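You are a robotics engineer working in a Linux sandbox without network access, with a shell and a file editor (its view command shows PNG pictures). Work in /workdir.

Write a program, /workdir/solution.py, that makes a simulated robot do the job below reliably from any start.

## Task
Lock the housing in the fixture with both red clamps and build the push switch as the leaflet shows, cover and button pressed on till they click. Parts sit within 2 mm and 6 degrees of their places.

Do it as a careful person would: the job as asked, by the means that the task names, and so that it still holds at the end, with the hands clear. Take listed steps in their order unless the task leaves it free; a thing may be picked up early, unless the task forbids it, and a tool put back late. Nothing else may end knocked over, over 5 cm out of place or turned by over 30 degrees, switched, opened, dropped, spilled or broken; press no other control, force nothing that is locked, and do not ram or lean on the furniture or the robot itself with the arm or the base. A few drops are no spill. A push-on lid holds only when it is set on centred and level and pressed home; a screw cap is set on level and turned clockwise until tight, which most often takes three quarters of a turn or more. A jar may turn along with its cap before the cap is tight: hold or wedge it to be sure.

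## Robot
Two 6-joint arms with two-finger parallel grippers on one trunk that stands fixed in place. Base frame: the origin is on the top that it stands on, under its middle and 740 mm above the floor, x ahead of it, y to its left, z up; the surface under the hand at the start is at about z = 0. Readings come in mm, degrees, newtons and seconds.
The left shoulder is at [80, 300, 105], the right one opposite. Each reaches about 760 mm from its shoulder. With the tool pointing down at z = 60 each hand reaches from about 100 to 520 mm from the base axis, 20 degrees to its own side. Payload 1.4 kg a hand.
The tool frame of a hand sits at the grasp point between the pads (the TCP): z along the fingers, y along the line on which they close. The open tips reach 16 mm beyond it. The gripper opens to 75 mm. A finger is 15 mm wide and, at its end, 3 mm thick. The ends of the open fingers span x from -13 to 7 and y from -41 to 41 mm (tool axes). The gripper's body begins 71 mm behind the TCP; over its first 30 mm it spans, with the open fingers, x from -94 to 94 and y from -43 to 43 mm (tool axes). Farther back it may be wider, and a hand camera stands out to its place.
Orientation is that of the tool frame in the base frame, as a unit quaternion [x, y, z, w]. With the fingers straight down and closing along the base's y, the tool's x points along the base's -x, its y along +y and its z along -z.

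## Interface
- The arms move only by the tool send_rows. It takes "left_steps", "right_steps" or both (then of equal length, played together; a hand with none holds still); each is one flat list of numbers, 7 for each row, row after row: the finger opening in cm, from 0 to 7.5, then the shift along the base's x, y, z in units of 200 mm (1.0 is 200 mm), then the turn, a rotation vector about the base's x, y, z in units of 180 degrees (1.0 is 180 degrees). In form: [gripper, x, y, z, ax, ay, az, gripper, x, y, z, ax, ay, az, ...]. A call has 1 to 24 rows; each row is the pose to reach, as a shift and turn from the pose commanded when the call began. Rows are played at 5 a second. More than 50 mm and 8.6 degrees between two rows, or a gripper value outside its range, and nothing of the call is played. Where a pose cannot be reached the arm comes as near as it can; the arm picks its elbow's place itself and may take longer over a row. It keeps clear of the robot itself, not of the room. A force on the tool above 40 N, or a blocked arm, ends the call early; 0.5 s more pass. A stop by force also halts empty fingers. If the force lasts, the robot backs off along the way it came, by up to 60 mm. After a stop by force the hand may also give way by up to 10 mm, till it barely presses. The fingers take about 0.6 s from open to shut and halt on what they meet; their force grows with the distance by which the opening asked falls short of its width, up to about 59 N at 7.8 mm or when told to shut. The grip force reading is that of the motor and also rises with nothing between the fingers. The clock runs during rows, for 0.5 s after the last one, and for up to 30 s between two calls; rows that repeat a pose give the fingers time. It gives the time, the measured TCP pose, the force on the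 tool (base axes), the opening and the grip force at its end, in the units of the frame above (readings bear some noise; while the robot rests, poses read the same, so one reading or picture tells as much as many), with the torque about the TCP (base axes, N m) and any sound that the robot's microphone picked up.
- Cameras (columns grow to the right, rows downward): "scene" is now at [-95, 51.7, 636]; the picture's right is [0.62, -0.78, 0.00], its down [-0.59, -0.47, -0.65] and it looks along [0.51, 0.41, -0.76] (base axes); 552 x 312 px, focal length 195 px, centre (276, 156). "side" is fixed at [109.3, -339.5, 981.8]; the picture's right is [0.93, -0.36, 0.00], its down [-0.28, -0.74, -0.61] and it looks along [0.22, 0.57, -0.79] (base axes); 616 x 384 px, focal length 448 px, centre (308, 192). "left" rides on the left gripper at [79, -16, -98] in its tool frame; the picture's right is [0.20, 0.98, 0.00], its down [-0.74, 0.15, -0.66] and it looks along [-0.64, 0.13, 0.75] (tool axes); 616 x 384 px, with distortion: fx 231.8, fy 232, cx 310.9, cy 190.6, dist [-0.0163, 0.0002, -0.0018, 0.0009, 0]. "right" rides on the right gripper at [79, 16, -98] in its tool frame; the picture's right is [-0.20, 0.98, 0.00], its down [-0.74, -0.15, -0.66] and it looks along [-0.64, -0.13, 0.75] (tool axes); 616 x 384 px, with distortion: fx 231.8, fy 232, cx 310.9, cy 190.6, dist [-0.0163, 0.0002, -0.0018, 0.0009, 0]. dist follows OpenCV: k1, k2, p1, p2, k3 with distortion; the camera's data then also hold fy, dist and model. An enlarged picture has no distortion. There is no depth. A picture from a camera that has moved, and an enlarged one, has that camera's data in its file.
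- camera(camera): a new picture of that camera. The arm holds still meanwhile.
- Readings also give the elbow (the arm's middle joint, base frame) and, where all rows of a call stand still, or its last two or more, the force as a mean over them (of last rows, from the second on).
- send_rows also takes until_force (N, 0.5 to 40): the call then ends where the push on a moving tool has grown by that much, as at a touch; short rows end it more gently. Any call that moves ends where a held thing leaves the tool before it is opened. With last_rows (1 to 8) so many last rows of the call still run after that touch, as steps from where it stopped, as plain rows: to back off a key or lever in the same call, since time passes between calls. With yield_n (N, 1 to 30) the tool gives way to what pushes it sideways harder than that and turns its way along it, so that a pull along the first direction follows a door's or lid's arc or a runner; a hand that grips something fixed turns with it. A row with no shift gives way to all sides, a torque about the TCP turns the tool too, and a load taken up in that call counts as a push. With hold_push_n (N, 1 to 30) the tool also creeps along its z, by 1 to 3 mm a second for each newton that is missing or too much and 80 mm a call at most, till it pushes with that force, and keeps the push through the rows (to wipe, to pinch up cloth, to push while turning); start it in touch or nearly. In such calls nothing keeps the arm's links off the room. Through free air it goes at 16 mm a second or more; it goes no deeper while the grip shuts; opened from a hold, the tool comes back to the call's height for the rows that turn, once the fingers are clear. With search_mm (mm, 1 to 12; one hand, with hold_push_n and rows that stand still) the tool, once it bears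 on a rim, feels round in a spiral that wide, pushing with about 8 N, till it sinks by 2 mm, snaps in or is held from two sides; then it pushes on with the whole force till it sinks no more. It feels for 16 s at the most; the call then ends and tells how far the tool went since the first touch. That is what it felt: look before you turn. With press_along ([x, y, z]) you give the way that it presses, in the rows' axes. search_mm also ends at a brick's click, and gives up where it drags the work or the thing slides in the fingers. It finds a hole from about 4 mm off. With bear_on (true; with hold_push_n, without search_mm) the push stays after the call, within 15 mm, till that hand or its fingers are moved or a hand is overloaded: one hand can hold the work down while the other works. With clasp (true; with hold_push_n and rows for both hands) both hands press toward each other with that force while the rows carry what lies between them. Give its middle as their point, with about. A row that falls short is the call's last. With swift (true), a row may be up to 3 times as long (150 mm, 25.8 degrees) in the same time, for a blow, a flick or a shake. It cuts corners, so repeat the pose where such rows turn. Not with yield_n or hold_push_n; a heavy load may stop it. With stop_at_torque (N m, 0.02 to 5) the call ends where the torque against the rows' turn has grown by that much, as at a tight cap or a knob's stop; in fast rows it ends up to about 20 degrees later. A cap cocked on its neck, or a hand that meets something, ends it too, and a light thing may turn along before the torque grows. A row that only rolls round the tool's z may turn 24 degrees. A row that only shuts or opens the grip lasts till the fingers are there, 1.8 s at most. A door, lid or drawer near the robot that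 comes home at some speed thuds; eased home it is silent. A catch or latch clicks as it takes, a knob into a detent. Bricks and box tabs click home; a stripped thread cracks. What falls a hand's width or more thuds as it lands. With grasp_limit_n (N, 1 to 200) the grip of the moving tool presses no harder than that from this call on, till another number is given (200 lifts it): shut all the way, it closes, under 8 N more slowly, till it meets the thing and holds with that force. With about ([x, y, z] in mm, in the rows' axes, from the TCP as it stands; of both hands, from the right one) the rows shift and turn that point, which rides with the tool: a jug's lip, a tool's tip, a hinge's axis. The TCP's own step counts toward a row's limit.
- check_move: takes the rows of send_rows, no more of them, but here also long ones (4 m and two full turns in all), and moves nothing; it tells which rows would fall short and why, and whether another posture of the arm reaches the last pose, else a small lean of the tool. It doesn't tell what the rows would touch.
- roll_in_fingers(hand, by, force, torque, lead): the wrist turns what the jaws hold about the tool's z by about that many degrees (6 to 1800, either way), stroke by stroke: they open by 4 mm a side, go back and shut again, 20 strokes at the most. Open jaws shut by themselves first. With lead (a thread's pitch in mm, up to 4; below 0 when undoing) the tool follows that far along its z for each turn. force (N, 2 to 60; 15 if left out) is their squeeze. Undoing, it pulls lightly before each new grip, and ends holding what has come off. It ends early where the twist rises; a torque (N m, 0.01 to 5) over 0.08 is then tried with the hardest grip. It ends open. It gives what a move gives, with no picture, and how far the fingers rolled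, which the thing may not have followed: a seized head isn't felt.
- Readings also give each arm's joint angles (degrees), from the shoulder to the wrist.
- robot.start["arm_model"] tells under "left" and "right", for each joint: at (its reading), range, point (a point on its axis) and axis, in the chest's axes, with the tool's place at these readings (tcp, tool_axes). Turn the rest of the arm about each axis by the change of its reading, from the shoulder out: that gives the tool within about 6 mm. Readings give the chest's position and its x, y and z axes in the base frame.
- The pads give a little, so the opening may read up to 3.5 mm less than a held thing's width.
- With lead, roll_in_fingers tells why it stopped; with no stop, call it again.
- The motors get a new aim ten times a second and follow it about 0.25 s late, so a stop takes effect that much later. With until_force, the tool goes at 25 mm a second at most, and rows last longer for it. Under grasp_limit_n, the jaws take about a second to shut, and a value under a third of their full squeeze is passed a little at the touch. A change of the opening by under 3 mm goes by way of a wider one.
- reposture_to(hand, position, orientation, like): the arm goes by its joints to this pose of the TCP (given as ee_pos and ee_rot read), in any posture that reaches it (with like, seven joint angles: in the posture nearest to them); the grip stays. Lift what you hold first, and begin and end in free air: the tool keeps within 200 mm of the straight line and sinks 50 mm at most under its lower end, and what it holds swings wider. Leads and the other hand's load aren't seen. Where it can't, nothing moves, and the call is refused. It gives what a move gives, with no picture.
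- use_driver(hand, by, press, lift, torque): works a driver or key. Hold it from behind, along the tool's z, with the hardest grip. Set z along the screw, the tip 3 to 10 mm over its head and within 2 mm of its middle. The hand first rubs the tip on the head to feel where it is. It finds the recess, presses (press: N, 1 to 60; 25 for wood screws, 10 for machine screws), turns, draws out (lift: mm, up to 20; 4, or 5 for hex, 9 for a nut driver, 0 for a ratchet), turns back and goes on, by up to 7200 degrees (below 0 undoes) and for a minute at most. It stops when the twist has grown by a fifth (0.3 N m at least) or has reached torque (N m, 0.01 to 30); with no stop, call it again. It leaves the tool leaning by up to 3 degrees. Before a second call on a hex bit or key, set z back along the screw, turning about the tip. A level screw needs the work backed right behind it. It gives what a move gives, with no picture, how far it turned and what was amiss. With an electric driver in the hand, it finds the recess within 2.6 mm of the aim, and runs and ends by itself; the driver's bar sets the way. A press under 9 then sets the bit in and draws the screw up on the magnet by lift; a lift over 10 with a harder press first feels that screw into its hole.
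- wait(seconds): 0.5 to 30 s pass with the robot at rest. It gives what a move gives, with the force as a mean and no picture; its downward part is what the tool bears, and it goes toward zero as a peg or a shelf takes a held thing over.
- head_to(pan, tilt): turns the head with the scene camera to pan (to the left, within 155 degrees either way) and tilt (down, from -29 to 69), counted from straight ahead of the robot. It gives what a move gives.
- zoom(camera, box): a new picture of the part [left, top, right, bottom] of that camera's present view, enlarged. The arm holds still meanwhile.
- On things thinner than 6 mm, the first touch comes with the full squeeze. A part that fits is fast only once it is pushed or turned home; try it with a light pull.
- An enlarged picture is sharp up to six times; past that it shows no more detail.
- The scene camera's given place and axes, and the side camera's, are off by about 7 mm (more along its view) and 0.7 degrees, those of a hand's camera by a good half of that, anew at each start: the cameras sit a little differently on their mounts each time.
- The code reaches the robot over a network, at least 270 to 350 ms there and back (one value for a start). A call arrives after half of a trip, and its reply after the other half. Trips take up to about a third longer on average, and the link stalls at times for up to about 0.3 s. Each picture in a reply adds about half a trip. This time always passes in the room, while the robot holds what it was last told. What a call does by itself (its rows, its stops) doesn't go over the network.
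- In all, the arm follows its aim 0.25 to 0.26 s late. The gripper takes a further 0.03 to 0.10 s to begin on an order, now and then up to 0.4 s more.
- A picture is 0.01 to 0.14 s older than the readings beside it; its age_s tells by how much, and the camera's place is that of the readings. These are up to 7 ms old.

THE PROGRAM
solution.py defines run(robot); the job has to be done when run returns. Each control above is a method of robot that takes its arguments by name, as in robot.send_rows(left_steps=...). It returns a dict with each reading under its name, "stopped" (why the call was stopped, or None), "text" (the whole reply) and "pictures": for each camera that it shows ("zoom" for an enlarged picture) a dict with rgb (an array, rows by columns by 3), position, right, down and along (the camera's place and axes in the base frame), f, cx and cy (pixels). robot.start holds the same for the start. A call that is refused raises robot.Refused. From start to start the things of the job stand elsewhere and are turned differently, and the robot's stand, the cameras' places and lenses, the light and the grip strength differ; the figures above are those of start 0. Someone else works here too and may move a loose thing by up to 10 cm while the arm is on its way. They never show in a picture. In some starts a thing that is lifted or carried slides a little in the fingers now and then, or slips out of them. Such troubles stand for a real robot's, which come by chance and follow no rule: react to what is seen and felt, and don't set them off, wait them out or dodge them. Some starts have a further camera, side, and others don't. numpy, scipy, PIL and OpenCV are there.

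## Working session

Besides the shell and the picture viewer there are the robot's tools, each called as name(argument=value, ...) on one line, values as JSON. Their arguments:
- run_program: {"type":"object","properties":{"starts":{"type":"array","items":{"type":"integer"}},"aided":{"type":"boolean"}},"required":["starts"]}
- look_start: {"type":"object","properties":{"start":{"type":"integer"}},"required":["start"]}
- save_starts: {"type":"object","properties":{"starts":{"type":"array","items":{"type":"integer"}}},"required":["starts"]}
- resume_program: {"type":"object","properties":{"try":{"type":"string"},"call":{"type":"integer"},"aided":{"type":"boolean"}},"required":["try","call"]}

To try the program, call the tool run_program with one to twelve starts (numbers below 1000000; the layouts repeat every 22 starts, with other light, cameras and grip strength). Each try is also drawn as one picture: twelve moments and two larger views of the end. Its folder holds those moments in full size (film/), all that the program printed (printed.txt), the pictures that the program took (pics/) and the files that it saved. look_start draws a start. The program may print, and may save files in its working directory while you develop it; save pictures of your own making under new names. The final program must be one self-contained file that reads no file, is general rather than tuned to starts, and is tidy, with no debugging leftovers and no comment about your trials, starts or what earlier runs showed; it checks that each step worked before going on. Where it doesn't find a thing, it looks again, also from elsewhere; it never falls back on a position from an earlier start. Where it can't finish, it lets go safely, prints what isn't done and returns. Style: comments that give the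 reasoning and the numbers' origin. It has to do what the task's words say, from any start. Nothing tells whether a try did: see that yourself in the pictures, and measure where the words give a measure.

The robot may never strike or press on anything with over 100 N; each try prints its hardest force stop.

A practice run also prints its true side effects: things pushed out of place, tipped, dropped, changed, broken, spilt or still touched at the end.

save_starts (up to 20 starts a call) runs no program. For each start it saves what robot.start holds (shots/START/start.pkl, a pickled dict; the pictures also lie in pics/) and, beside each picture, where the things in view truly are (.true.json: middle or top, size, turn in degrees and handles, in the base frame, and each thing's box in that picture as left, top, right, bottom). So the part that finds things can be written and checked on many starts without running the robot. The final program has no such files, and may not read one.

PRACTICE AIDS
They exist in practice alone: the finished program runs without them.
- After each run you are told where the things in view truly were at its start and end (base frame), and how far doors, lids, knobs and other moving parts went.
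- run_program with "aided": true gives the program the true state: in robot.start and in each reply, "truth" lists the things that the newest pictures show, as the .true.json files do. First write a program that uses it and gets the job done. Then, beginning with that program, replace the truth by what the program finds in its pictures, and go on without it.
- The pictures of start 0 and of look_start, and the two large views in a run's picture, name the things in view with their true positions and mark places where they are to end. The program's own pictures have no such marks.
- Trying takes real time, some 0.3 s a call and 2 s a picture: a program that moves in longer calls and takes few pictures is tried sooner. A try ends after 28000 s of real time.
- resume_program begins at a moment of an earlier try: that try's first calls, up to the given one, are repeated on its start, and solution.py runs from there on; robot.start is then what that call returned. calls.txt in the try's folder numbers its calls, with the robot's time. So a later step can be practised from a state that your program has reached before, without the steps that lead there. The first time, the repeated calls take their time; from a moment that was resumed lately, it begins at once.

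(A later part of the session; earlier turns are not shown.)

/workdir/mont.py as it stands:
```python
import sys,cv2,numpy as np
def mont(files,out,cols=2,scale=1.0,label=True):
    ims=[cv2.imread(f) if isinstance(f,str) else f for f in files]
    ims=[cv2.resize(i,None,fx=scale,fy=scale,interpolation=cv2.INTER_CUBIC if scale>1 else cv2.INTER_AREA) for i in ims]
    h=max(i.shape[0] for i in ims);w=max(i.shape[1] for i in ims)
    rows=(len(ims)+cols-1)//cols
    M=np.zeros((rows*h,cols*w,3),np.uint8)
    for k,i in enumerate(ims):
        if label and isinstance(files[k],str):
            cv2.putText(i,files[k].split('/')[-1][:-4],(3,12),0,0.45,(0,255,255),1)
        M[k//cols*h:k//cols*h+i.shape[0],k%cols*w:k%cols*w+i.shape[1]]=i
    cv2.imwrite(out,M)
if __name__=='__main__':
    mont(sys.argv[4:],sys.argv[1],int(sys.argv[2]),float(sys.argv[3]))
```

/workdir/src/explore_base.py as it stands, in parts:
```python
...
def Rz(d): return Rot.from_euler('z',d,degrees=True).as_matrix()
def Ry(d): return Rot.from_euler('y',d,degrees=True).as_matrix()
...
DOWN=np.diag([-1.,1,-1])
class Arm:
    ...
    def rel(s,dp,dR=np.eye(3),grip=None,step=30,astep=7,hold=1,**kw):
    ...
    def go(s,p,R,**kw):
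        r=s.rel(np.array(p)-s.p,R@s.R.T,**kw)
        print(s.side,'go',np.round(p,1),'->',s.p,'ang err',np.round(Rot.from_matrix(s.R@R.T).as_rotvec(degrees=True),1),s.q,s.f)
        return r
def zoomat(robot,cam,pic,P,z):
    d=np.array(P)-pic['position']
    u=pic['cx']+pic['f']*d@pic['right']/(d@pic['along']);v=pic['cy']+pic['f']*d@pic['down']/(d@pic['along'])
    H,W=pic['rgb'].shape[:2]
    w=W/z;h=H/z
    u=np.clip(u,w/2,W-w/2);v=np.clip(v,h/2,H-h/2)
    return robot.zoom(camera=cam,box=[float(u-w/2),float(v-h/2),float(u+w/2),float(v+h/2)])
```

run_program(starts=[0])

```text
start 0: the program ran to its end; ended at 12 s after 16 calls; force stops 0; side effects: none; picture: runs/005_start0/film.png
truly, at the start (base frame, mm): long switch housing middle [477.0, 576.0, 11.0], turned 173.0 degrees; orange mains terminal middle [598.0, 337.0, 13.0], turned 164.0 degrees; green load terminal middle [214.0, -23.0, 13.0], turned -57.0 degrees; contact unit middle [488.0, 197.0, 20.0], turned -150.0 degrees; cord grip middle [415.0, 125.0, 12.0], turned 173.0 degrees; cord grip middle [215.0, 177.0, 12.0], turned -44.0 degrees; pilot lamp middle [683.0, 332.0, 16.0], turned 21.0 degrees; switch cover middle [207.0, 296.0, 10.0], turned -114.0 degrees; button cap middle [203.0, 67.0, 8.0], turned 105.0 degrees; left swing clamp middle [442.0, 270.0, 83.0], turned to 0.0 degrees (shut 90.0, open 0.0); right swing clamp middle [324.0, 152.0, 83.0], turned to 0.0 degrees (shut 90.0, open 0.0); leaflet middle [538.0, -27.0, 133.0], turned -136.0 degrees
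truly, at the end (base frame, mm): long switch housing middle [477.0, 576.0, 11.0], turned 173.0 degrees; orange mains terminal middle [598.0, 337.0, 13.0], turned 164.0 degrees; green load terminal middle [214.0, -23.0, 13.0], turned -57.0 degrees; contact unit middle [488.0, 197.0, 20.0], turned -150.0 degrees; cord grip middle [415.0, 125.0, 12.0], turned 173.0 degrees; cord grip middle [215.0, 177.0, 12.0], turned -44.0 degrees; pilot lamp middle [683.0, 332.0, 16.0], turned 21.0 degrees; switch cover middle [207.0, 296.0, 10.0], turned -114.0 degrees; button cap middle [203.0, 67.0, 8.0], turned 105.0 degrees; right swing clamp middle [324.0, 152.0, 83.0], turned to 0.0 degrees (shut 90.0, open 0.0); left swing clamp middle [442.0, 270.0, 83.0], turned to 0.0 degrees (shut 90.0, open 0.0); leaflet middle [538.0, -27.0, 133.0], turned -136.0 degrees
truly, parts that move: left swing clamp turns from 90 (shut) to 0 (open) degrees: 0 at the start, 0 to 0 on the way, 0 at the end; right swing clamp turns from 90 (shut) to 0 (open) degrees: 0 at the start, 0 to 0 on the way, 0 at the end
/workdir/runs/005_start0 True 3.13.15 (main, Aug  5 2026, 12:25:43) [GCC 15.3.0] 2
clock: 1.3
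left_ee_pos: [376.0, 294.6, 154.6]
left_ee_rot: [-0.003, 1.0, -0.006, -0.01]
left_wrist_force: [0.6, 0.9, -1.2]
left_torque: [-0.06, -0.06, 0.02]
left_opening: 75.1
left_gripper_force: 0.1
left_joint angles: [0.5, 21.4, 0.0, 72.5, 87.2, 89.3, 0.8]
left_elbow: [177.0, 300.6, 349.9]
right_ee_pos: [306.5, -295.4, 128.2]
right_ee_rot: [0.002, 1.0, 0.005, 0.0]
right_wrist_force: [0.4, 0.1, -0.8]
right_torque: [0.0, -0.01, 0.01]
right_opening: 74.8
right_gripper_force: 0.0
right_joint angles: [0.5, 3.9, 0.0, 99.8, 76.2, 89.4, 0.7]
right_elbow: [99.1, -298.6, 369.0]
left joints allow a turn about the tool's z of: [0.0, 0.0]
chest position: [0.0, -0.2, 105.0]
chest axes: [[1.0, 0.0, 0.0], [0.0, 1.0, 0.0], [0.0, 0.0, 1.0]]
head pan, tilt: [38.5, 49.2]
dict_keys([])
left go [330 230 260] -> [328.8 231.5 267.9] ang err [-0.5  0.3  0.5] [13.9 -3.6  0.  74.7 83.9 89.2 -0.3] [2.4 0.8 3.8]
left go [380 200 280] -> [381.6 196.6 279.7] ang err [ 0.7  0.4 -1.2] [21.2 -3.6  0.  77.6 67.5 99.9 11.2] [ 2.5 -0.3  4.4]
left go [380 200 280] -> [381.7 198.  278.7] ang err [ 0.3  0.2 -0. ] [ 21.2  -4.    0.   78.3  67.1 100.5  12.4] [ 4.5 -0.9  5.7]
3.70 times; it has an f, cx and cy of its own {'position': array([258.5, 191.9, 303.4]), 'right': array([-0.0728,  0.9897, -0.1237]), 'down': array([0.1603, 0.134 , 0.9779]), 'along': array([ 0.9844,  0.0513, -0.1683]), 'f': 858.1, 'cx': 1203.2, 'cy': 734.3, 'age_s': 0.025, 'rgb': (385, 616, 3)}
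{'stopped': None, 'text': "left hand would fall short: row 1 (row 1: the arm can't take that pose from this posture; short by 245.0 mm and 0.0 degrees; no clear posture reaches the last pose from here)", 'left hand would fall short': "row 1 (row 1: the arm can't take that pose from this posture; short by 245.0 mm and 0.0 degrees; no clear posture reaches the last pose from here)", 'pictures': {}}
```

```bash
cd /workdir; P=runs/005_start0/pics; ls $P | grep png | tr '\n' ' '; python3 mont.py v/a.png 3 1 $P/*zoom.png $P/003_left.png $P/006_left.png
```

```text
000_left.png 000_right.png 000_scene.png 000_side.png 003_left.png 007_left.png 008_zoom.png 009_zoom.png 010_zoom.png 011_zoom.png 012_zoom.png 013_zoom.png 014_zoom.png 015_zoom.png 017_zoom.png [ WARN:0@0.180] global loadsave.cpp:275 findDecoder imread_('runs/005_start0/pics/006_left.png'): can't open/read file: check file path/integrity
Traceback (most recent call last):
  File "/workdir/mont.py", line 14, in <module>
    mont(sys.argv[4:],sys.argv[1],int(sys.argv[2]),float(sys.argv[3]))
    ~~~~^^^^^^^^^^^^^^^^^^^^^^^^^^^^^^^^^^^^^^^^^^^^^^^^^^^^^^^^^^^^^^
  File "/workdir/mont.py", line 4, in mont
    ims=[cv2.resize(i,None,fx=scale,fy=scale,interpolation=cv2.INTER_CUBIC if scale>1 else cv2.INTER_AREA) for i in ims]
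         ~~~~~~~~~~^^^^^^^^^^^^^^^^^^^^^^^^^^^^^^^^^^^^^^^^^^^^^^^^^^^^^^^^^^^^^^^^^^^^^^^^^^^^^^^^^^^^^^^
cv2.error: OpenCV(4.12.0) /io/opencv/modules/imgproc/src/resize.cpp:4208: error: (-215:Assertion failed) !ssize.empty() in function 'resize'
```

View /workdir/v/a.png

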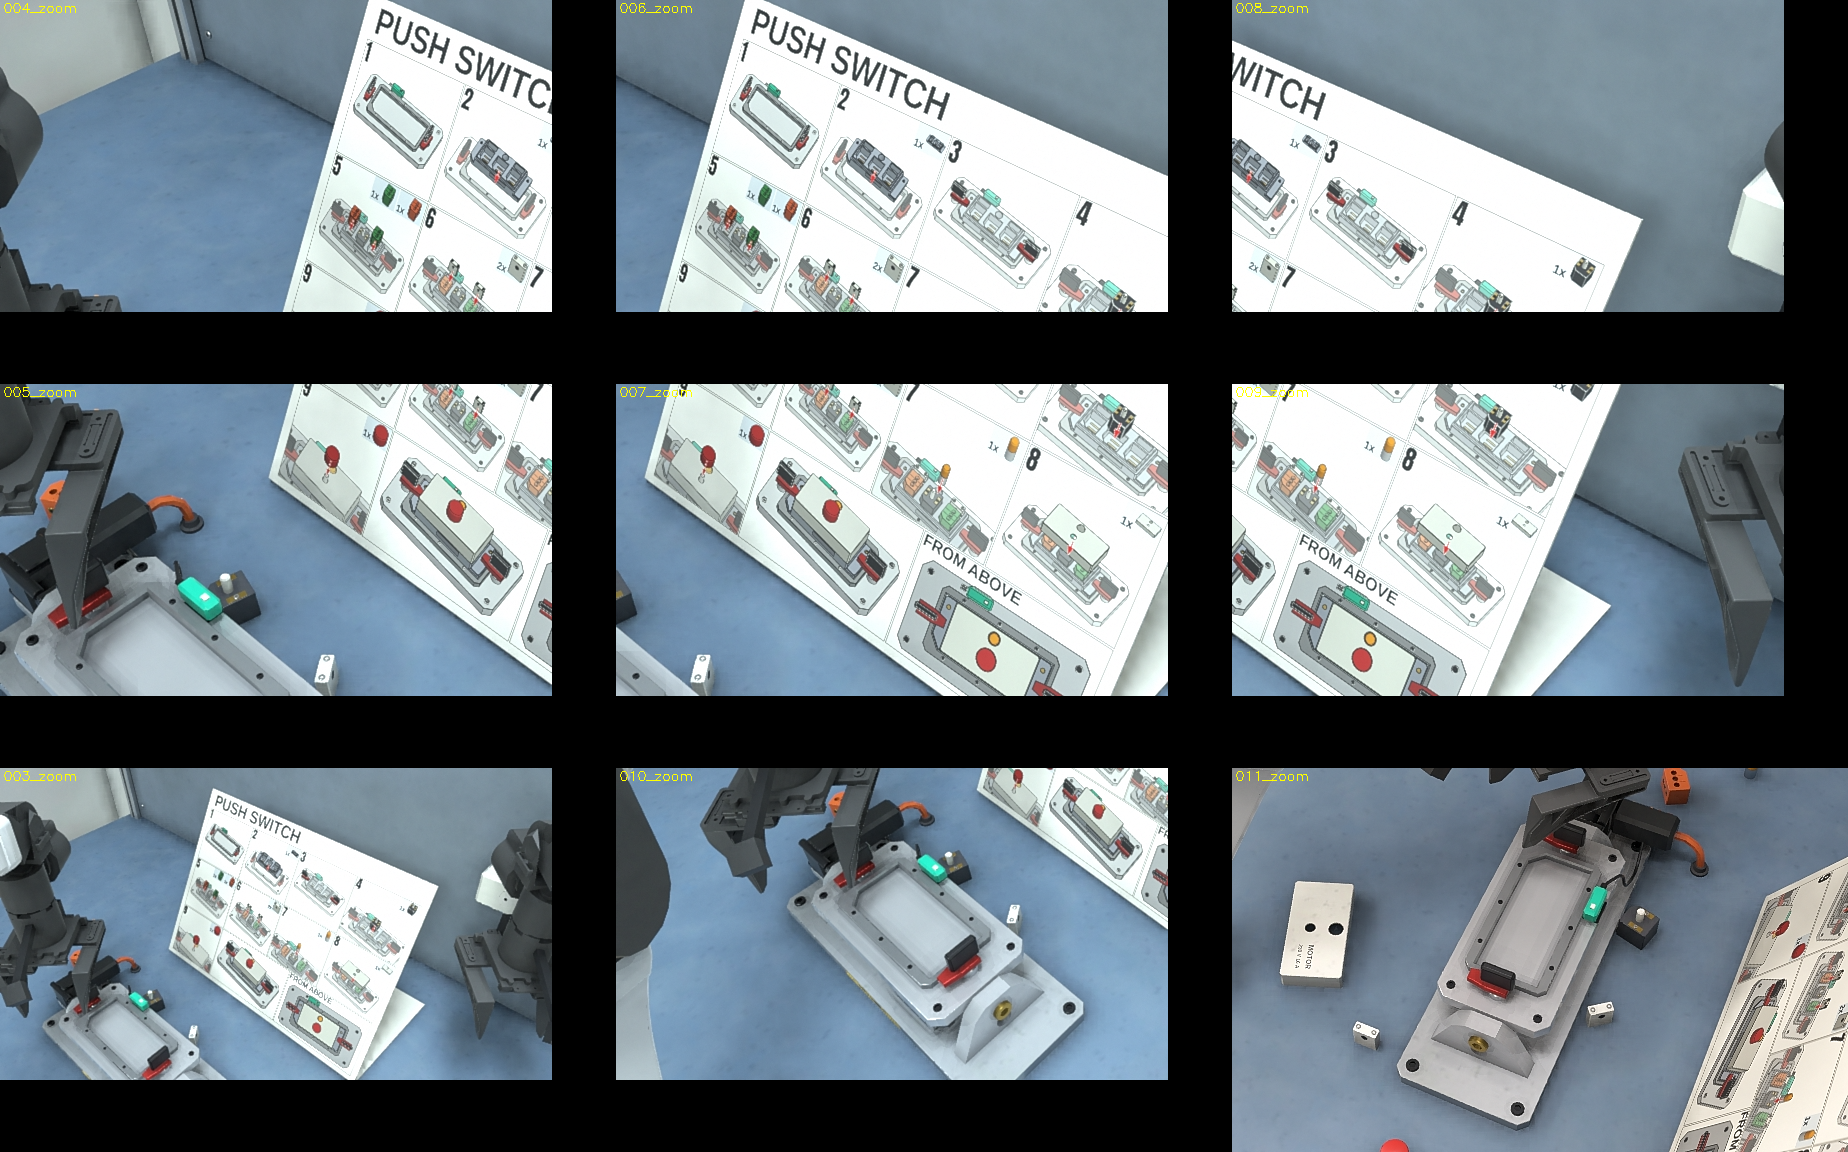

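```bash
cd /workdir; rm v/a.png; P=runs/005_start0/pics; python3 mont.py v/a.png 2 0.8 $P/003_left.png $P/007_left.png $P/008_zoom.png $P/012_zoom.png
```

```text
(no output)
```

View /workdir/v/a.png

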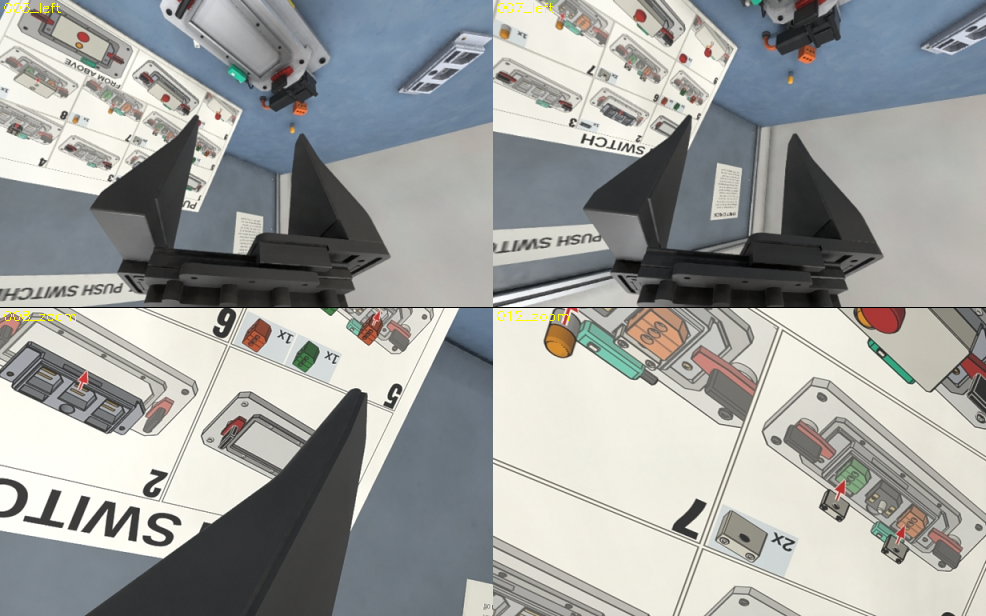

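```bash
cd /workdir; cat src/explore_base.py > solution.py; cat >> solution.py <<'E'
def run(robot):
    L=Arm(robot,'left')
    r=L.rel([-20,0,40])
    R=Rz(-44)@Ry(-45)@DOWN
    L.go([350,200,290],R)
    pic=robot.camera(camera='left')['pictures']['left']
    c=np.array([538,-27,133.]); ex=np.array([-.72,-.695,0]); ey=np.array([.695*193,-.72*193,265])
    L.go([350,200,330],Rz(-44)@Ry(-60)@DOWN)
    pic=robot.camera(camera='left')['pictures']['left']
    for b in (.3,0,-.3):
        for a in (-150,-50,50,150):
            r=zoomat(robot,'left',pic,c+a*ex+b*ey,5)
    # fixture
    L.go([400,200,220],Rz(-44)@Ry(-20)@DOWN)
    pic=robot.camera(camera='left')['pictures']['left']
    zoomat(robot,'left',pic,[385,208,70],1.8)
    for P,yaw in (([477,576,11],35),([598,337,13],4),([683,332,16],4),([488,197,20],-14),([415,125,12],-26),([207,296,10],0),([215,177,12],-38),([203,67,8],-58),([214,-23,13],-64)):
        d=np.array([np.cos(np.radians(yaw)),np.sin(np.radians(yaw)),0])
        rr=np.hypot(P[0]-60,P[1]-300)
        tgt=np.array(P)+d*(50 if rr<300 else (20 if rr<450 else -20)); tgt[2]=130
        R=Rz(yaw)@Ry(0 if rr<430 else (-15 if rr<520 else -30))@DOWN
        L.go(tgt,R)
        pic=robot.camera(camera='left')['pictures']['left']
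        zoomat(robot,'left',pic,P,2.8 if P[2] in (10,11) else 6)
E
```

```text
(no output)
```

run_program(starts=[0])

```text
start 0: the program ran to its end; ended at 44 s after 47 calls; force stops 0; side effects: none; picture: runs/006_start0/film.png
truly, at the start (base frame, mm): long switch housing middle [477.0, 576.0, 11.0], turned 173.0 degrees; orange mains terminal middle [598.0, 337.0, 13.0], turned 164.0 degrees; green load terminal middle [214.0, -23.0, 13.0], turned -57.0 degrees; contact unit middle [488.0, 197.0, 20.0], turned -150.0 degrees; cord grip middle [415.0, 125.0, 12.0], turned 173.0 degrees; cord grip middle [215.0, 177.0, 12.0], turned -44.0 degrees; pilot lamp middle [683.0, 332.0, 16.0], turned 21.0 degrees; switch cover middle [207.0, 296.0, 10.0], turned -114.0 degrees; button cap middle [203.0, 67.0, 8.0], turned 105.0 degrees; left swing clamp middle [442.0, 270.0, 83.0], turned to 0.0 degrees (shut 90.0, open 0.0); right swing clamp middle [324.0, 152.0, 83.0], turned to 0.0 degrees (shut 90.0, open 0.0); leaflet middle [538.0, -27.0, 133.0], turned -136.0 degrees
truly, at the end (base frame, mm): long switch housing middle [477.0, 576.0, 11.0], turned 173.0 degrees; orange mains terminal middle [598.0, 337.0, 13.0], turned 164.0 degrees; green load terminal middle [214.0, -23.0, 13.0], turned -57.0 degrees; contact unit middle [488.0, 197.0, 20.0], turned -150.0 degrees; cord grip middle [415.0, 125.0, 12.0], turned 173.0 degrees; cord grip middle [215.0, 177.0, 12.0], turned -44.0 degrees; pilot lamp middle [683.0, 332.0, 16.0], turned 21.0 degrees; switch cover middle [207.0, 296.0, 10.0], turned -114.0 degrees; button cap middle [203.0, 67.0, 8.0], turned 105.0 degrees; right swing clamp middle [324.0, 152.0, 83.0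], turned to 0.0 degrees (shut 90.0, open 0.0); leaflet middle [538.0, -27.0, 133.0], turned -136.0 degrees; left swing clamp middle [442.0, 270.0, 83.0], turned to 0.0 degrees (shut 90.0, open 0.0)
truly, parts that move: left swing clamp turns from 90 (shut) to 0 (open) degrees: 0 at the start, 0 to 0 on the way, 0 at the end; right swing clamp turns from 90 (shut) to 0 (open) degrees: 0 at the start, 0 to 0 on the way, 0 at the end
left go [350 200 290] -> [351.6 202.9 298.9] ang err [0.1 0.1 1.2] [  9.6  -9.9   0.   80.   70.2  67.3 -24.8] [3.2 1.4 5.2]
left go [350 200 330] -> [351.1 196.1 329.6] ang err [ 0.7 -0.6 -1.1] [  5.3 -18.7   0.   88.8  56.6  56.7 -23.4] [ 1.5 -1.1  4.9]
left go [400 200 220] -> [400.1 200.7 219.3] ang err [-1.9 -0.3  0.8] [ 14.2  13.6   0.   67.1  80.7  78.8 -27. ] [-6.2  2.7 -5.6]
left go [460.6 564.5 130. ] -> [467.3 569.  131. ] ang err [ 1.4 -1.9 -1.4] [-33.4  53.7   0.   23.6  85.4  90.2   0.2] [-7.5 -4.6 -4.1]
left go [578.  335.6 130. ] -> [565.8 328.3 132.4] ang err [-0.5  3.2  0.5] [-3.2 41.1  0.  48.1 64.  90.4  1.3] [-11.5  -0.5  -4.6]
left go [663.  330.6 130. ] -> [603.  329.6 130. ] ang err [-0.1  1.3  0.5] [-3.  57.6  0.  18.9 74.8 90.7  1.3] [-7.4 -0.6 -1.6]
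left go [507.4 192.2 130. ] -> [510.5 192.6 118.7] ang err [0.8 0.9 0.7] [13.6 44.7  0.  43.  78.4 90.6  0.1] [11.4 -2.9  3.2]
left go [433.  116.2 130. ] -> [467.5 152.7 126.8] ang err [-2.5 -7.2  6. ] [20.  44.6  0.  41.3 86.6 90.5  0. ] [-4.6  0.4 -2.2]
left go [257. 296. 130.] -> [260.9 297.7 138.5] ang err [ 0.5 -0.5  0.1] [  0.8  -6.4   0.  107.4  78.4  90.5   0.9] [ 3.5 -1.8  3. ]
left go [254.4 146.2 130. ] -> [245.6 151.3 129. ] ang err [0.2 0.8 0.4] [ 38.4   2.7   0.  101.   76.9  89.7   0.8] [-4.2  3.9 -4.4]
left go [229.5  24.6 130. ] -> [232.1  20.8 129.4] ang err [-1.  -0.2  0. ] [58.2 21.3  0.  78.  79.6 89.7  0.2] [-4.5  6.9 -4.5]
left go [222.8 -41.  130. ] -> [222.7 -40.4 130.2] ang err [-0.6  0.1 -0.1] [64.3 35.1  0.  57.3 87.1 89.7  0.1] [-3.1  7.5 -3.6]
```

```bash
cd /workdir; cat > src/camutil.py <<'E'
import json,cv2,numpy as np
def load(f):
    f=f.replace('.png','').replace('.json','')
    d=json.load(open(f+'.json'))
    for k in ('position','right','down','along','dist'):
        if k in d: d[k]=np.array(d[k],float)
    d['rgb']=cv2.imread(f+'.png')[:,:,::-1].copy()
    return d
def proj(p,P):
    d=np.asarray(P,float)-p['position']
    z=d@p['along']
    return np.stack([p['cx']+p['f']*(d@p['right'])/z,p['cy']+p.get('fy',p['f'])*(d@p['down'])/z],-1)
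E
cat > t1.py <<'E'
import sys;sys.path.insert(0,'src')
from camutil import *
import glob
fs=sorted(glob.glob('runs/006_start0/pics/*zoom.png'))
print([f[-12:-9] for f in fs])
c=np.array([538,-27,133.]); ex=np.array([-.72,-.695,0]); ey=np.array([.695*193,-.72*193,265]);ey/=np.linalg.norm(ey)
S=4
u,v=np.meshgrid(np.arange(-240,240,1/S),np.arange(190,-190,-1/S))
P=c+u[...,None]*ex+v[...,None]*ey
M=np.zeros(u.shape+(3,),np.uint8)
for f in fs[:12]:
    p=load(f);q=proj(p,P).astype(np.float32)
    w=cv2.remap(p['rgb'],q[...,0],q[...,1],cv2.INTER_CUBIC)
    m=(q[...,0]>2)&(q[...,0]<613)&(q[...,1]>2)&(q[...,1]<381)
    M[m]=w[m]
cv2.imwrite('v/a.png',M[:,:,::-1])
E
rm -f v/a.png; python3 t1.py
```

```text
['007', '008', '009', '010', '011', '012', '013', '014', '015', '016', '017', '019', '022', '026', '029', '033', '036', '040', '043', '047', '050', '054']
```

View /workdir/v/a.png

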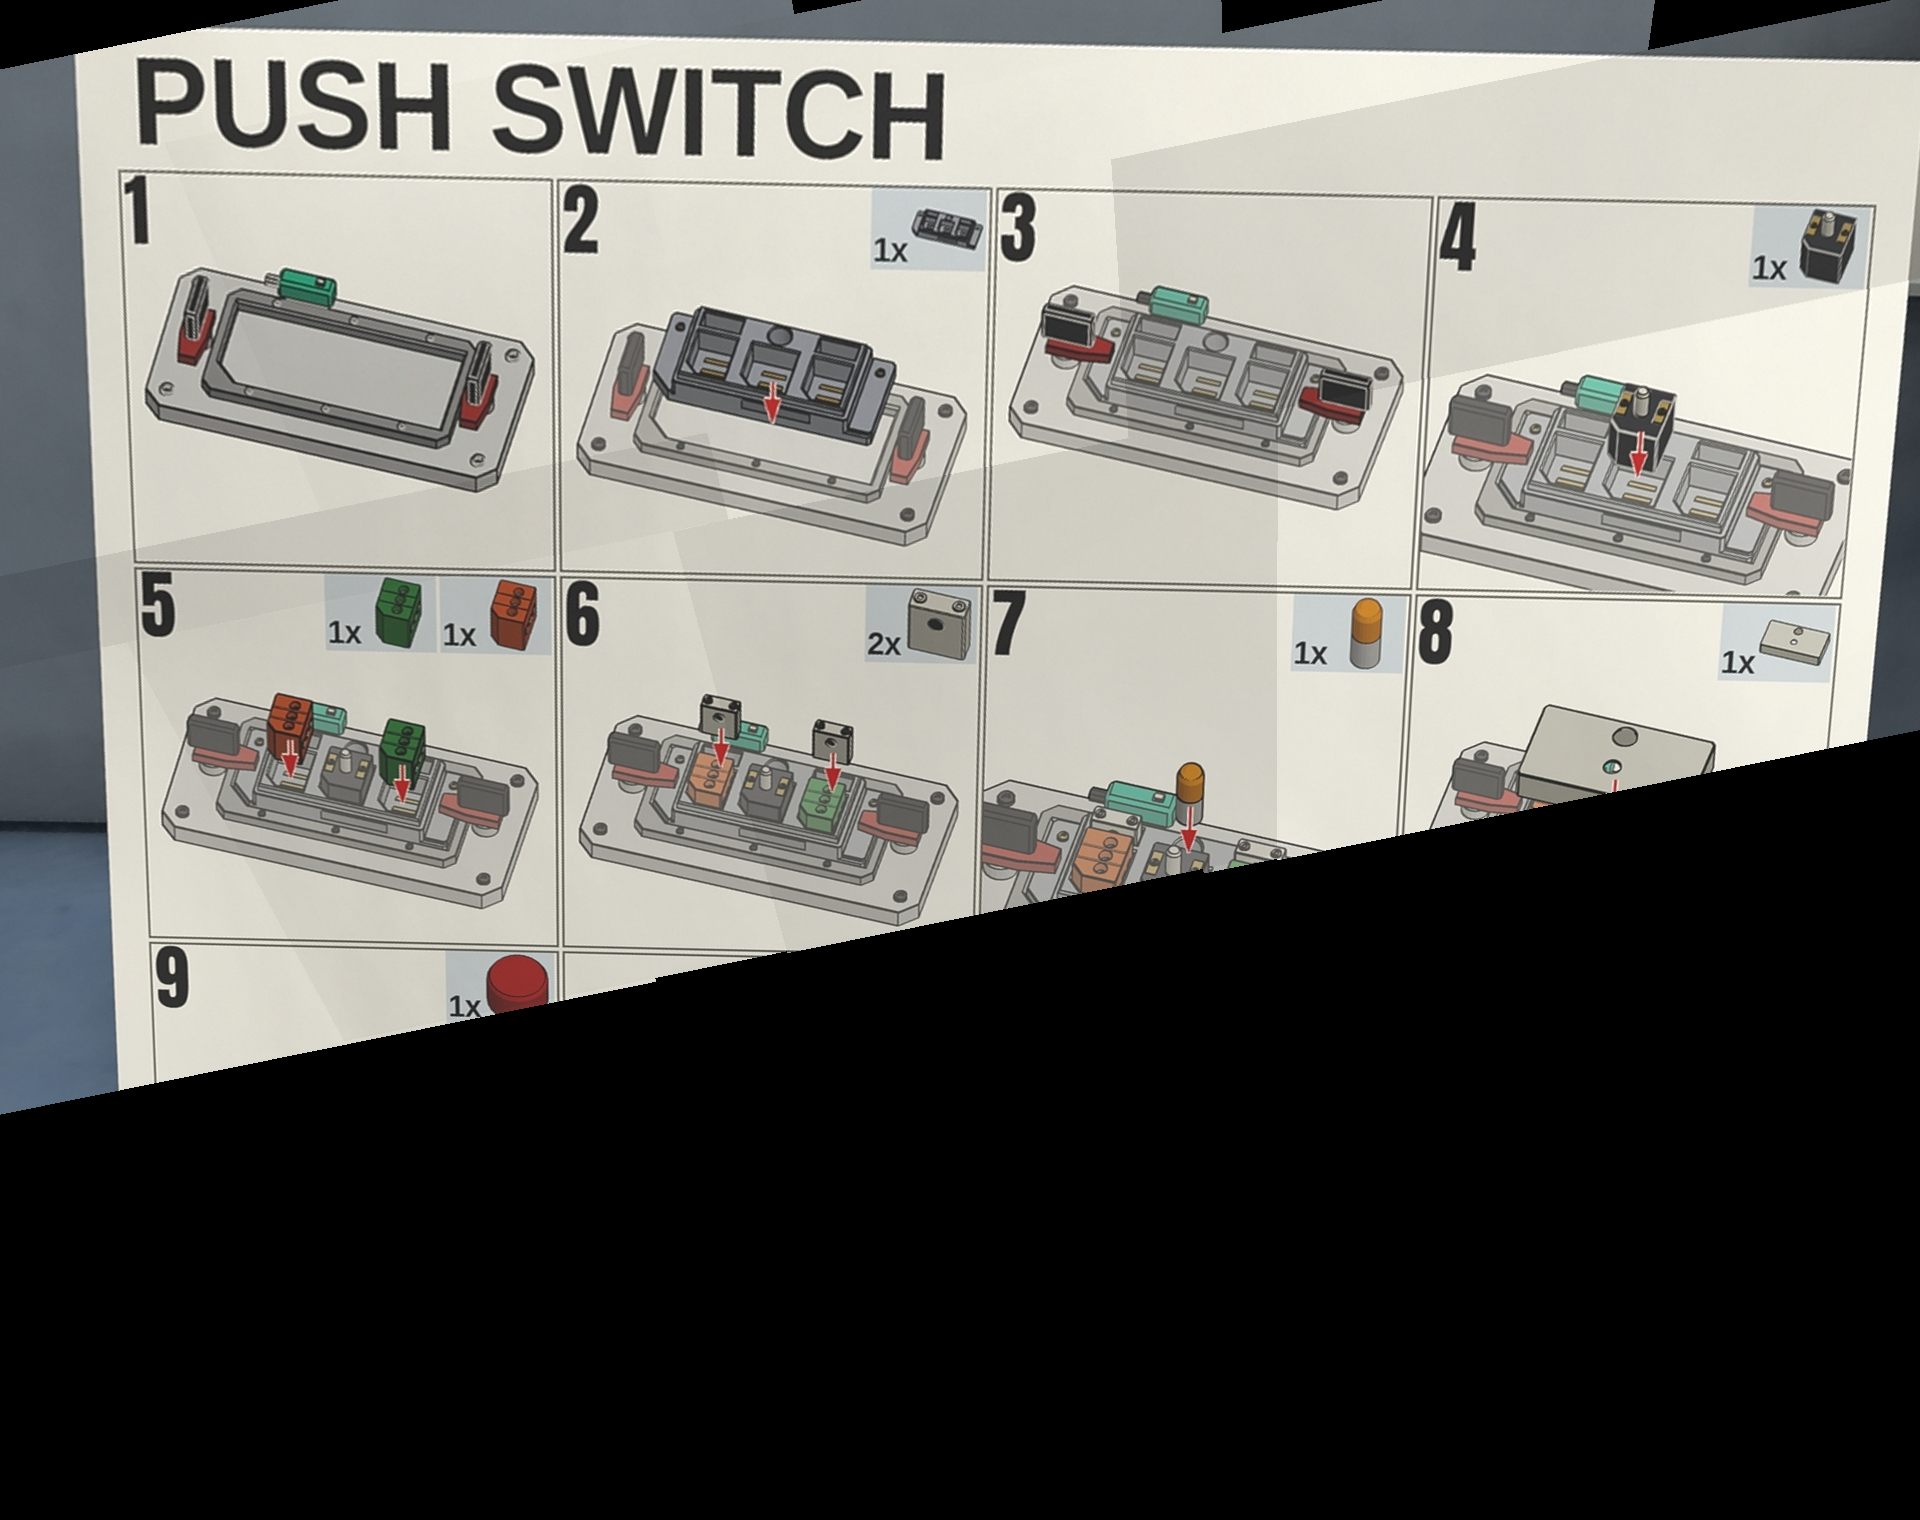

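```bash
cd /workdir; rm v/a.png; P=runs/006_start0/pics; python3 mont.py v/a.png 3 1 $P/022_zoom.png $P/026_zoom.png $P/029_zoom.png $P/033_zoom.png $P/036_zoom.png $P/043_zoom.png $P/047_zoom.png $P/050_zoom.png $P/054_zoom.png
```

```text
(no output)
```

View /workdir/v/a.png

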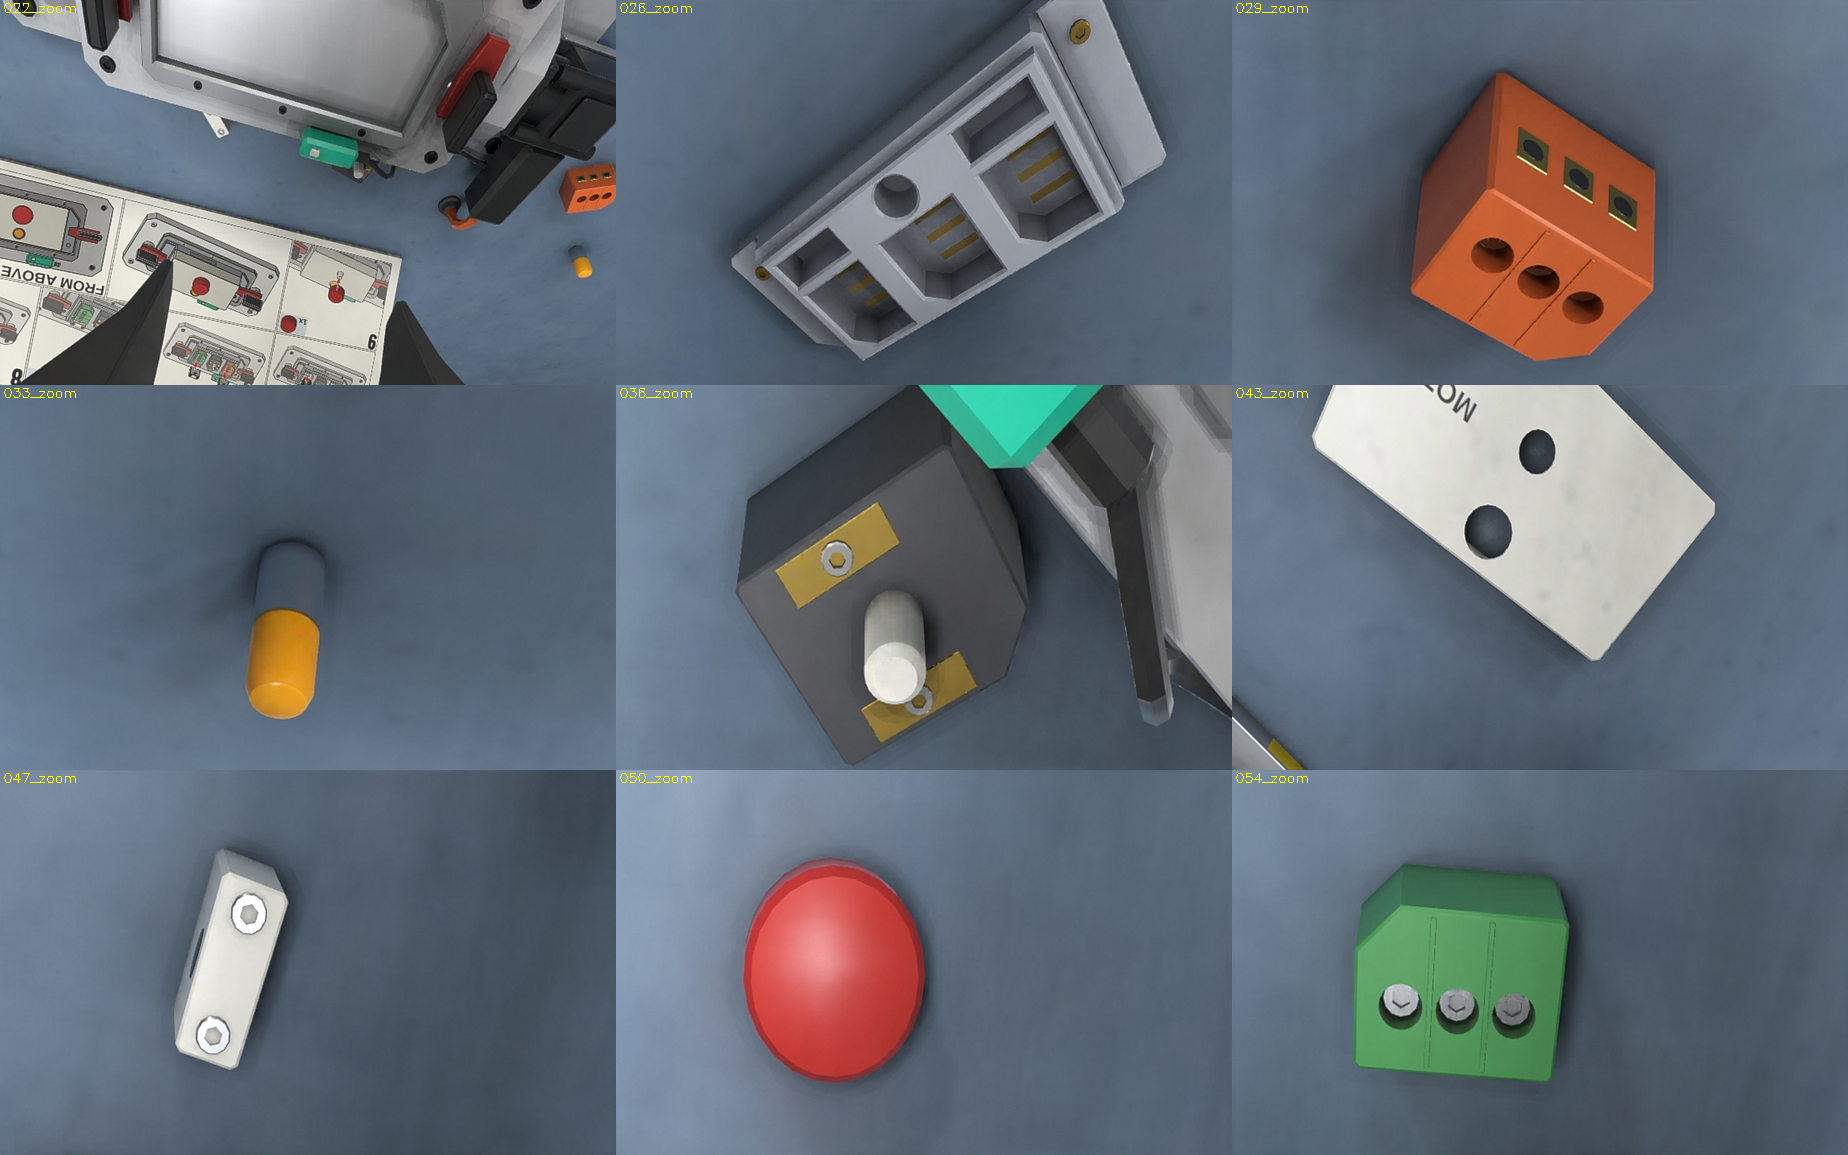

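```bash
cd /workdir; rm v/a.png; python3 mont.py v/a.png 4 0.8 $(for s in 2 3 4 5 6 7 8 9 10 13 15 16 18 19 20 21; do echo shots/$s/pics/000_scene.png; done)
```

```text
(no output)
```

View /workdir/v/a.png

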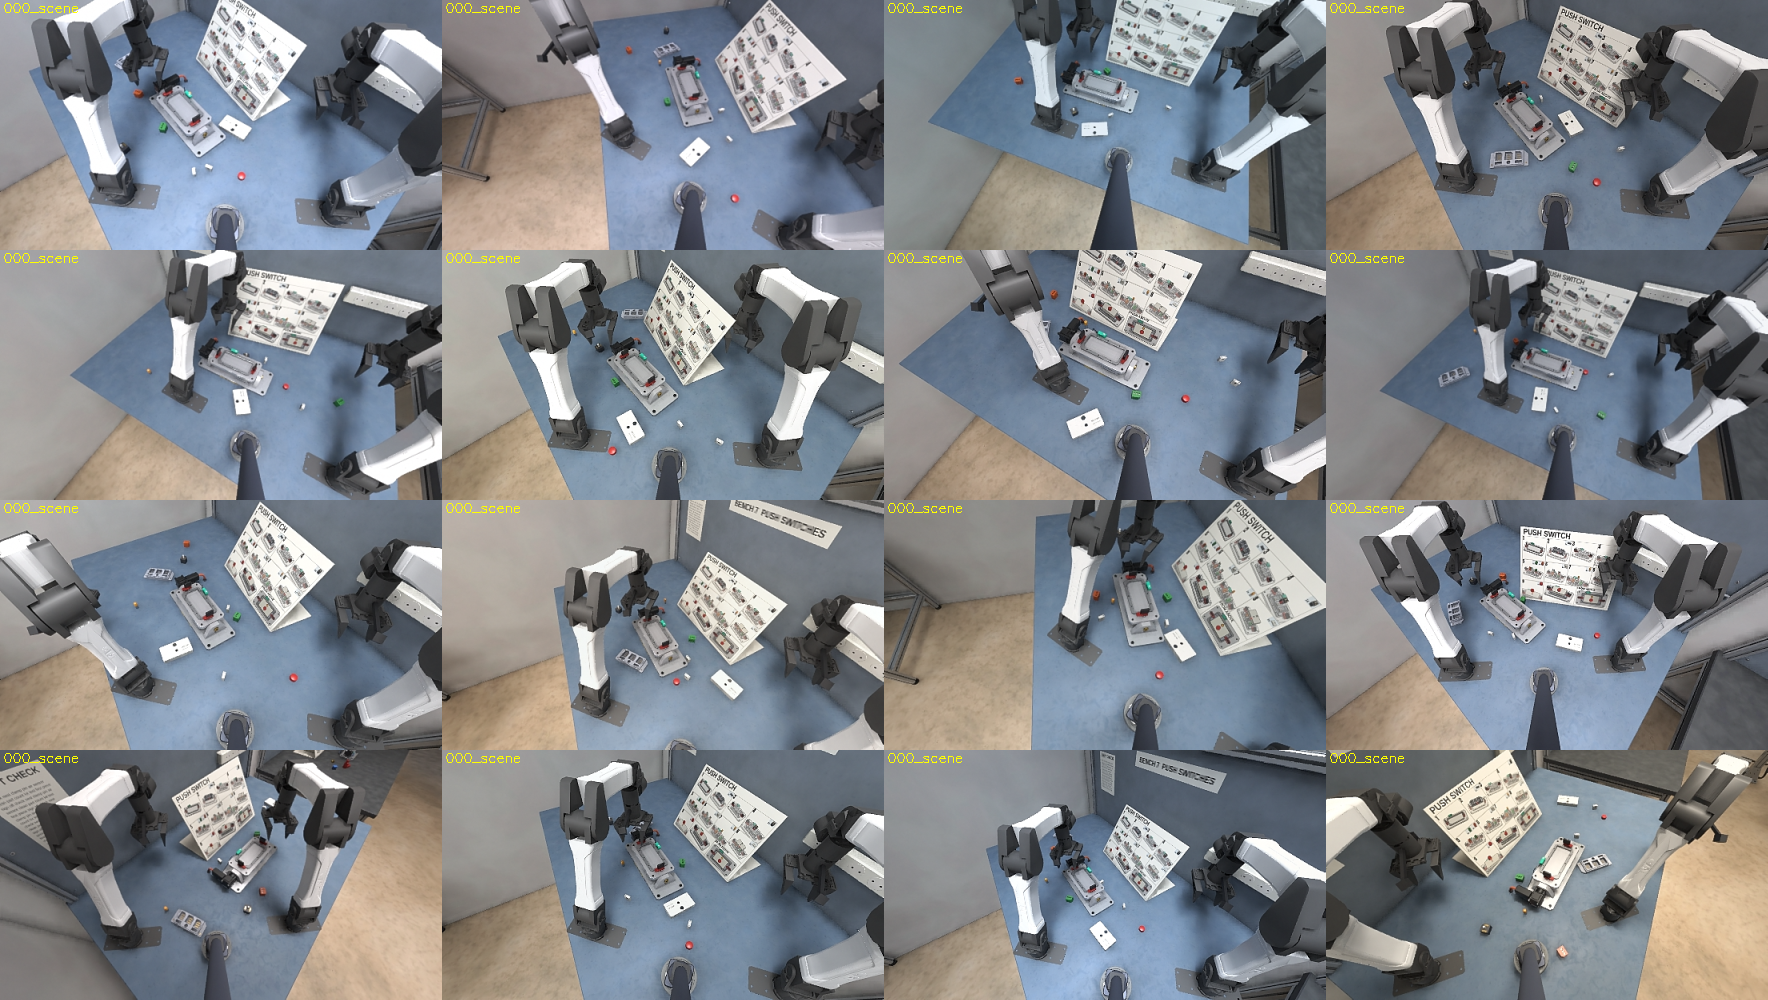

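```bash
cd /workdir; df -h . | tail -1; cat > t1.py <<'E'
import pickle,numpy as np
from scipy.spatial.transform import Rotation as Rot
np.set_printoptions(precision=2,suppress=True,linewidth=150)
for s in (0,3,18):
  d=pickle.load(open(f'shots/{s}/start.pkl','rb'))
  for side in ('left','right'):
    m=d['arm_model'][side]
    P=np.array(m['point']);A=np.array(m['axis']);at=np.array(m['at'])
    q=np.array([0,0,0,90,90,90,0.])
    R=np.eye(3);t=np.zeros(3);out=[]
    for i in range(7):
        if i==2: continue
        out.append((R@P[i]+t,R@A[i]))
        Ri=Rot.from_rotvec(A[i]/np.linalg.norm(A[i])*(q[i]-at[i]),degrees=True).as_matrix()
        t=R@(P[i]-Ri@P[i])+t;R=R@Ri
    print(s,side,[list(np.round(o[0],1).tolist()) for o in out],R@np.array(m['tcp'])+t)
    print('    ',[np.round(o[1],3).tolist() for o in out],np.round(R@np.array(m['tool_axes']).T,3).tolist())
    p=d['pictures'][side];Rt=np.array(m['tool_axes']).T
    print('    cam',Rt.T@(p['position']-d[side+'_ee_pos']),np.round(Rt.T@np.array([p['right'],p['down'],p['along']]).T,4).T.tolist())
E
python3 t1.py
```

```text
/dev/vda        252G  1.5G   80G   2% /
0 left [[60.0, 300.0, -40.9], [80.0, 300.0, 0.0], [80.0, 299.9, 264.0], [325.0, 300.0, 324.0], [364.5, 299.9, 250.0], [325.0, 300.0, 214.7]] [280.98 300.03  83.68]
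     [[0.0, 0.0, -1.0], [0.0, 1.0, 0.0], [0.0, 1.0, -0.0], [0.0, 1.0, -0.0], [1.0, -0.0, -0.0], [0.0, -0.0, 1.0]] [[-1.0, 0.0, -0.0], [0.0, 1.0, 0.0], [0.0, 0.0, -1.0]]
    cam [ 77.98 -16.31 -98.  ] [[0.2036, 0.979, -0.0017], [-0.7389, 0.1525, -0.6563], [-0.6424, 0.1349, 0.7545]]
0 right [[60.0, -300.0, -40.9], [80.0, -300.0, 0.0], [80.0, -299.9, 264.0], [325.0, -299.9, 324.1], [364.5, -300.0, 250.0], [325.0, -300.0, 214.8]] [ 280.95 -300.     83.78]
     [[0.0, 0.0, 1.0], [0.0, 1.0, 0.0], [0.0, 1.0, -0.0], [0.0, 1.0, -0.0], [-1.0, 0.0, 0.0], [-0.0, -0.0, -1.0]] [[-1.0, 0.0, -0.0], [0.0, 1.0, -0.0], [0.0, -0.0, -1.0]]
    cam [ 79.42  16.53 -97.88] [[-0.2021, 0.9794, -0.0017], [-0.7391, -0.1536, -0.6558], [-0.6425, -0.1311, 0.7549]]
3 left [[60.0, 300.0, -40.9], [80.0, 299.9, 0.0], [80.0, 300.0, 264.1], [325.0, 300.0, 324.0], [364.5, 300.0, 250.0], [325.0, 300.0, 214.7]] [280.97 299.96  83.68]
     [[0.0, 0.0, -1.0], [0.0, 1.0, 0.0], [0.0, 1.0, -0.0], [0.0, 1.0, -0.0], [1.0, -0.0, -0.0], [0.0, 0.0, 1.0]] [[-1.0, 0.0, -0.0], [0.0, 1.0, -0.0], [0.0, -0.0, -1.0]]
    cam [ 78.11 -15.72 -98.19] [[0.2033, 0.9791, -0.0003], [-0.7379, 0.1531, -0.6574], [-0.6435, 0.1338, 0.7536]]
3 right [[60.0, -300.0, -40.9], [80.0, -300.0, 0.0], [80.0, -299.9, 264.1], [325.0, -299.9, 324.0], [364.5, -300.0, 250.0], [325.0, -300.0, 214.7]] [ 280.99 -300.02   83.73]
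     [[0.0, 0.0, 1.0], [-0.0, 1.0, 0.0], [-0.0, 1.0, 0.0], [-0.0, 1.0, -0.0], [-1.0, -0.0, 0.0], [-0.0, -0.0, -1.0]] [[-1.0, -0.0, -0.0], [-0.0, 1.0, -0.0], [-0.0, -0.0, -1.0]]
    cam [ 79.2   16.27 -97.84] [[-0.2025, 0.9792, -0.0006], [-0.7383, -0.153, -0.657], [-0.6435, -0.1326, 0.754]]
18 left [[60.0, 300.0, -40.9], [80.0, 300.0, 0.0], [80.0, 300.0, 264.1], [325.0, 300.0, 324.0], [364.5, 300.0, 250.0], [324.9, 300.0, 214.7]] [281.02 299.98  83.75]
     [[0.0, 0.0, -1.0], [0.0, 1.0, 0.0], [0.0, 1.0, 0.0], [0.0, 1.0, -0.0], [1.0, 0.0, 0.0], [-0.0, -0.0, 1.0]] [[-1.0, -0.0, 0.0], [-0.0, 1.0, 0.0], [-0.0, 0.0, -1.0]]
    cam [ 79.21 -16.35 -98.1 ] [[0.2019, 0.9794, -0.0003], [-0.7387, 0.1521, -0.6566], [-0.6431, 0.1328, 0.7542]]
18 right [[60.0, -300.0, -40.9], [80.0, -299.9, 0.0], [80.0, -299.9, 264.0], [325.0, -300.0, 324.0], [364.5, -300.0, 250.1], [325.0, -300.0, 214.7]] [ 281.01 -300.     83.75]
     [[0.0, 0.0, 1.0], [-0.0, 1.0, 0.0], [-0.0, 1.0, -0.0], [-0.0, 1.0, 0.0], [-1.0, -0.0, -0.0], [0.0, 0.0, -1.0]] [[-1.0, -0.0, 0.0], [-0.0, 1.0, 0.0], [-0.0, 0.0, -1.0]]
    cam [ 78.06  16.11 -97.98] [[-0.2038, 0.979, 0.0], [-0.7384, -0.1538, -0.6567], [-0.6428, -0.1338, 0.7542]]
```

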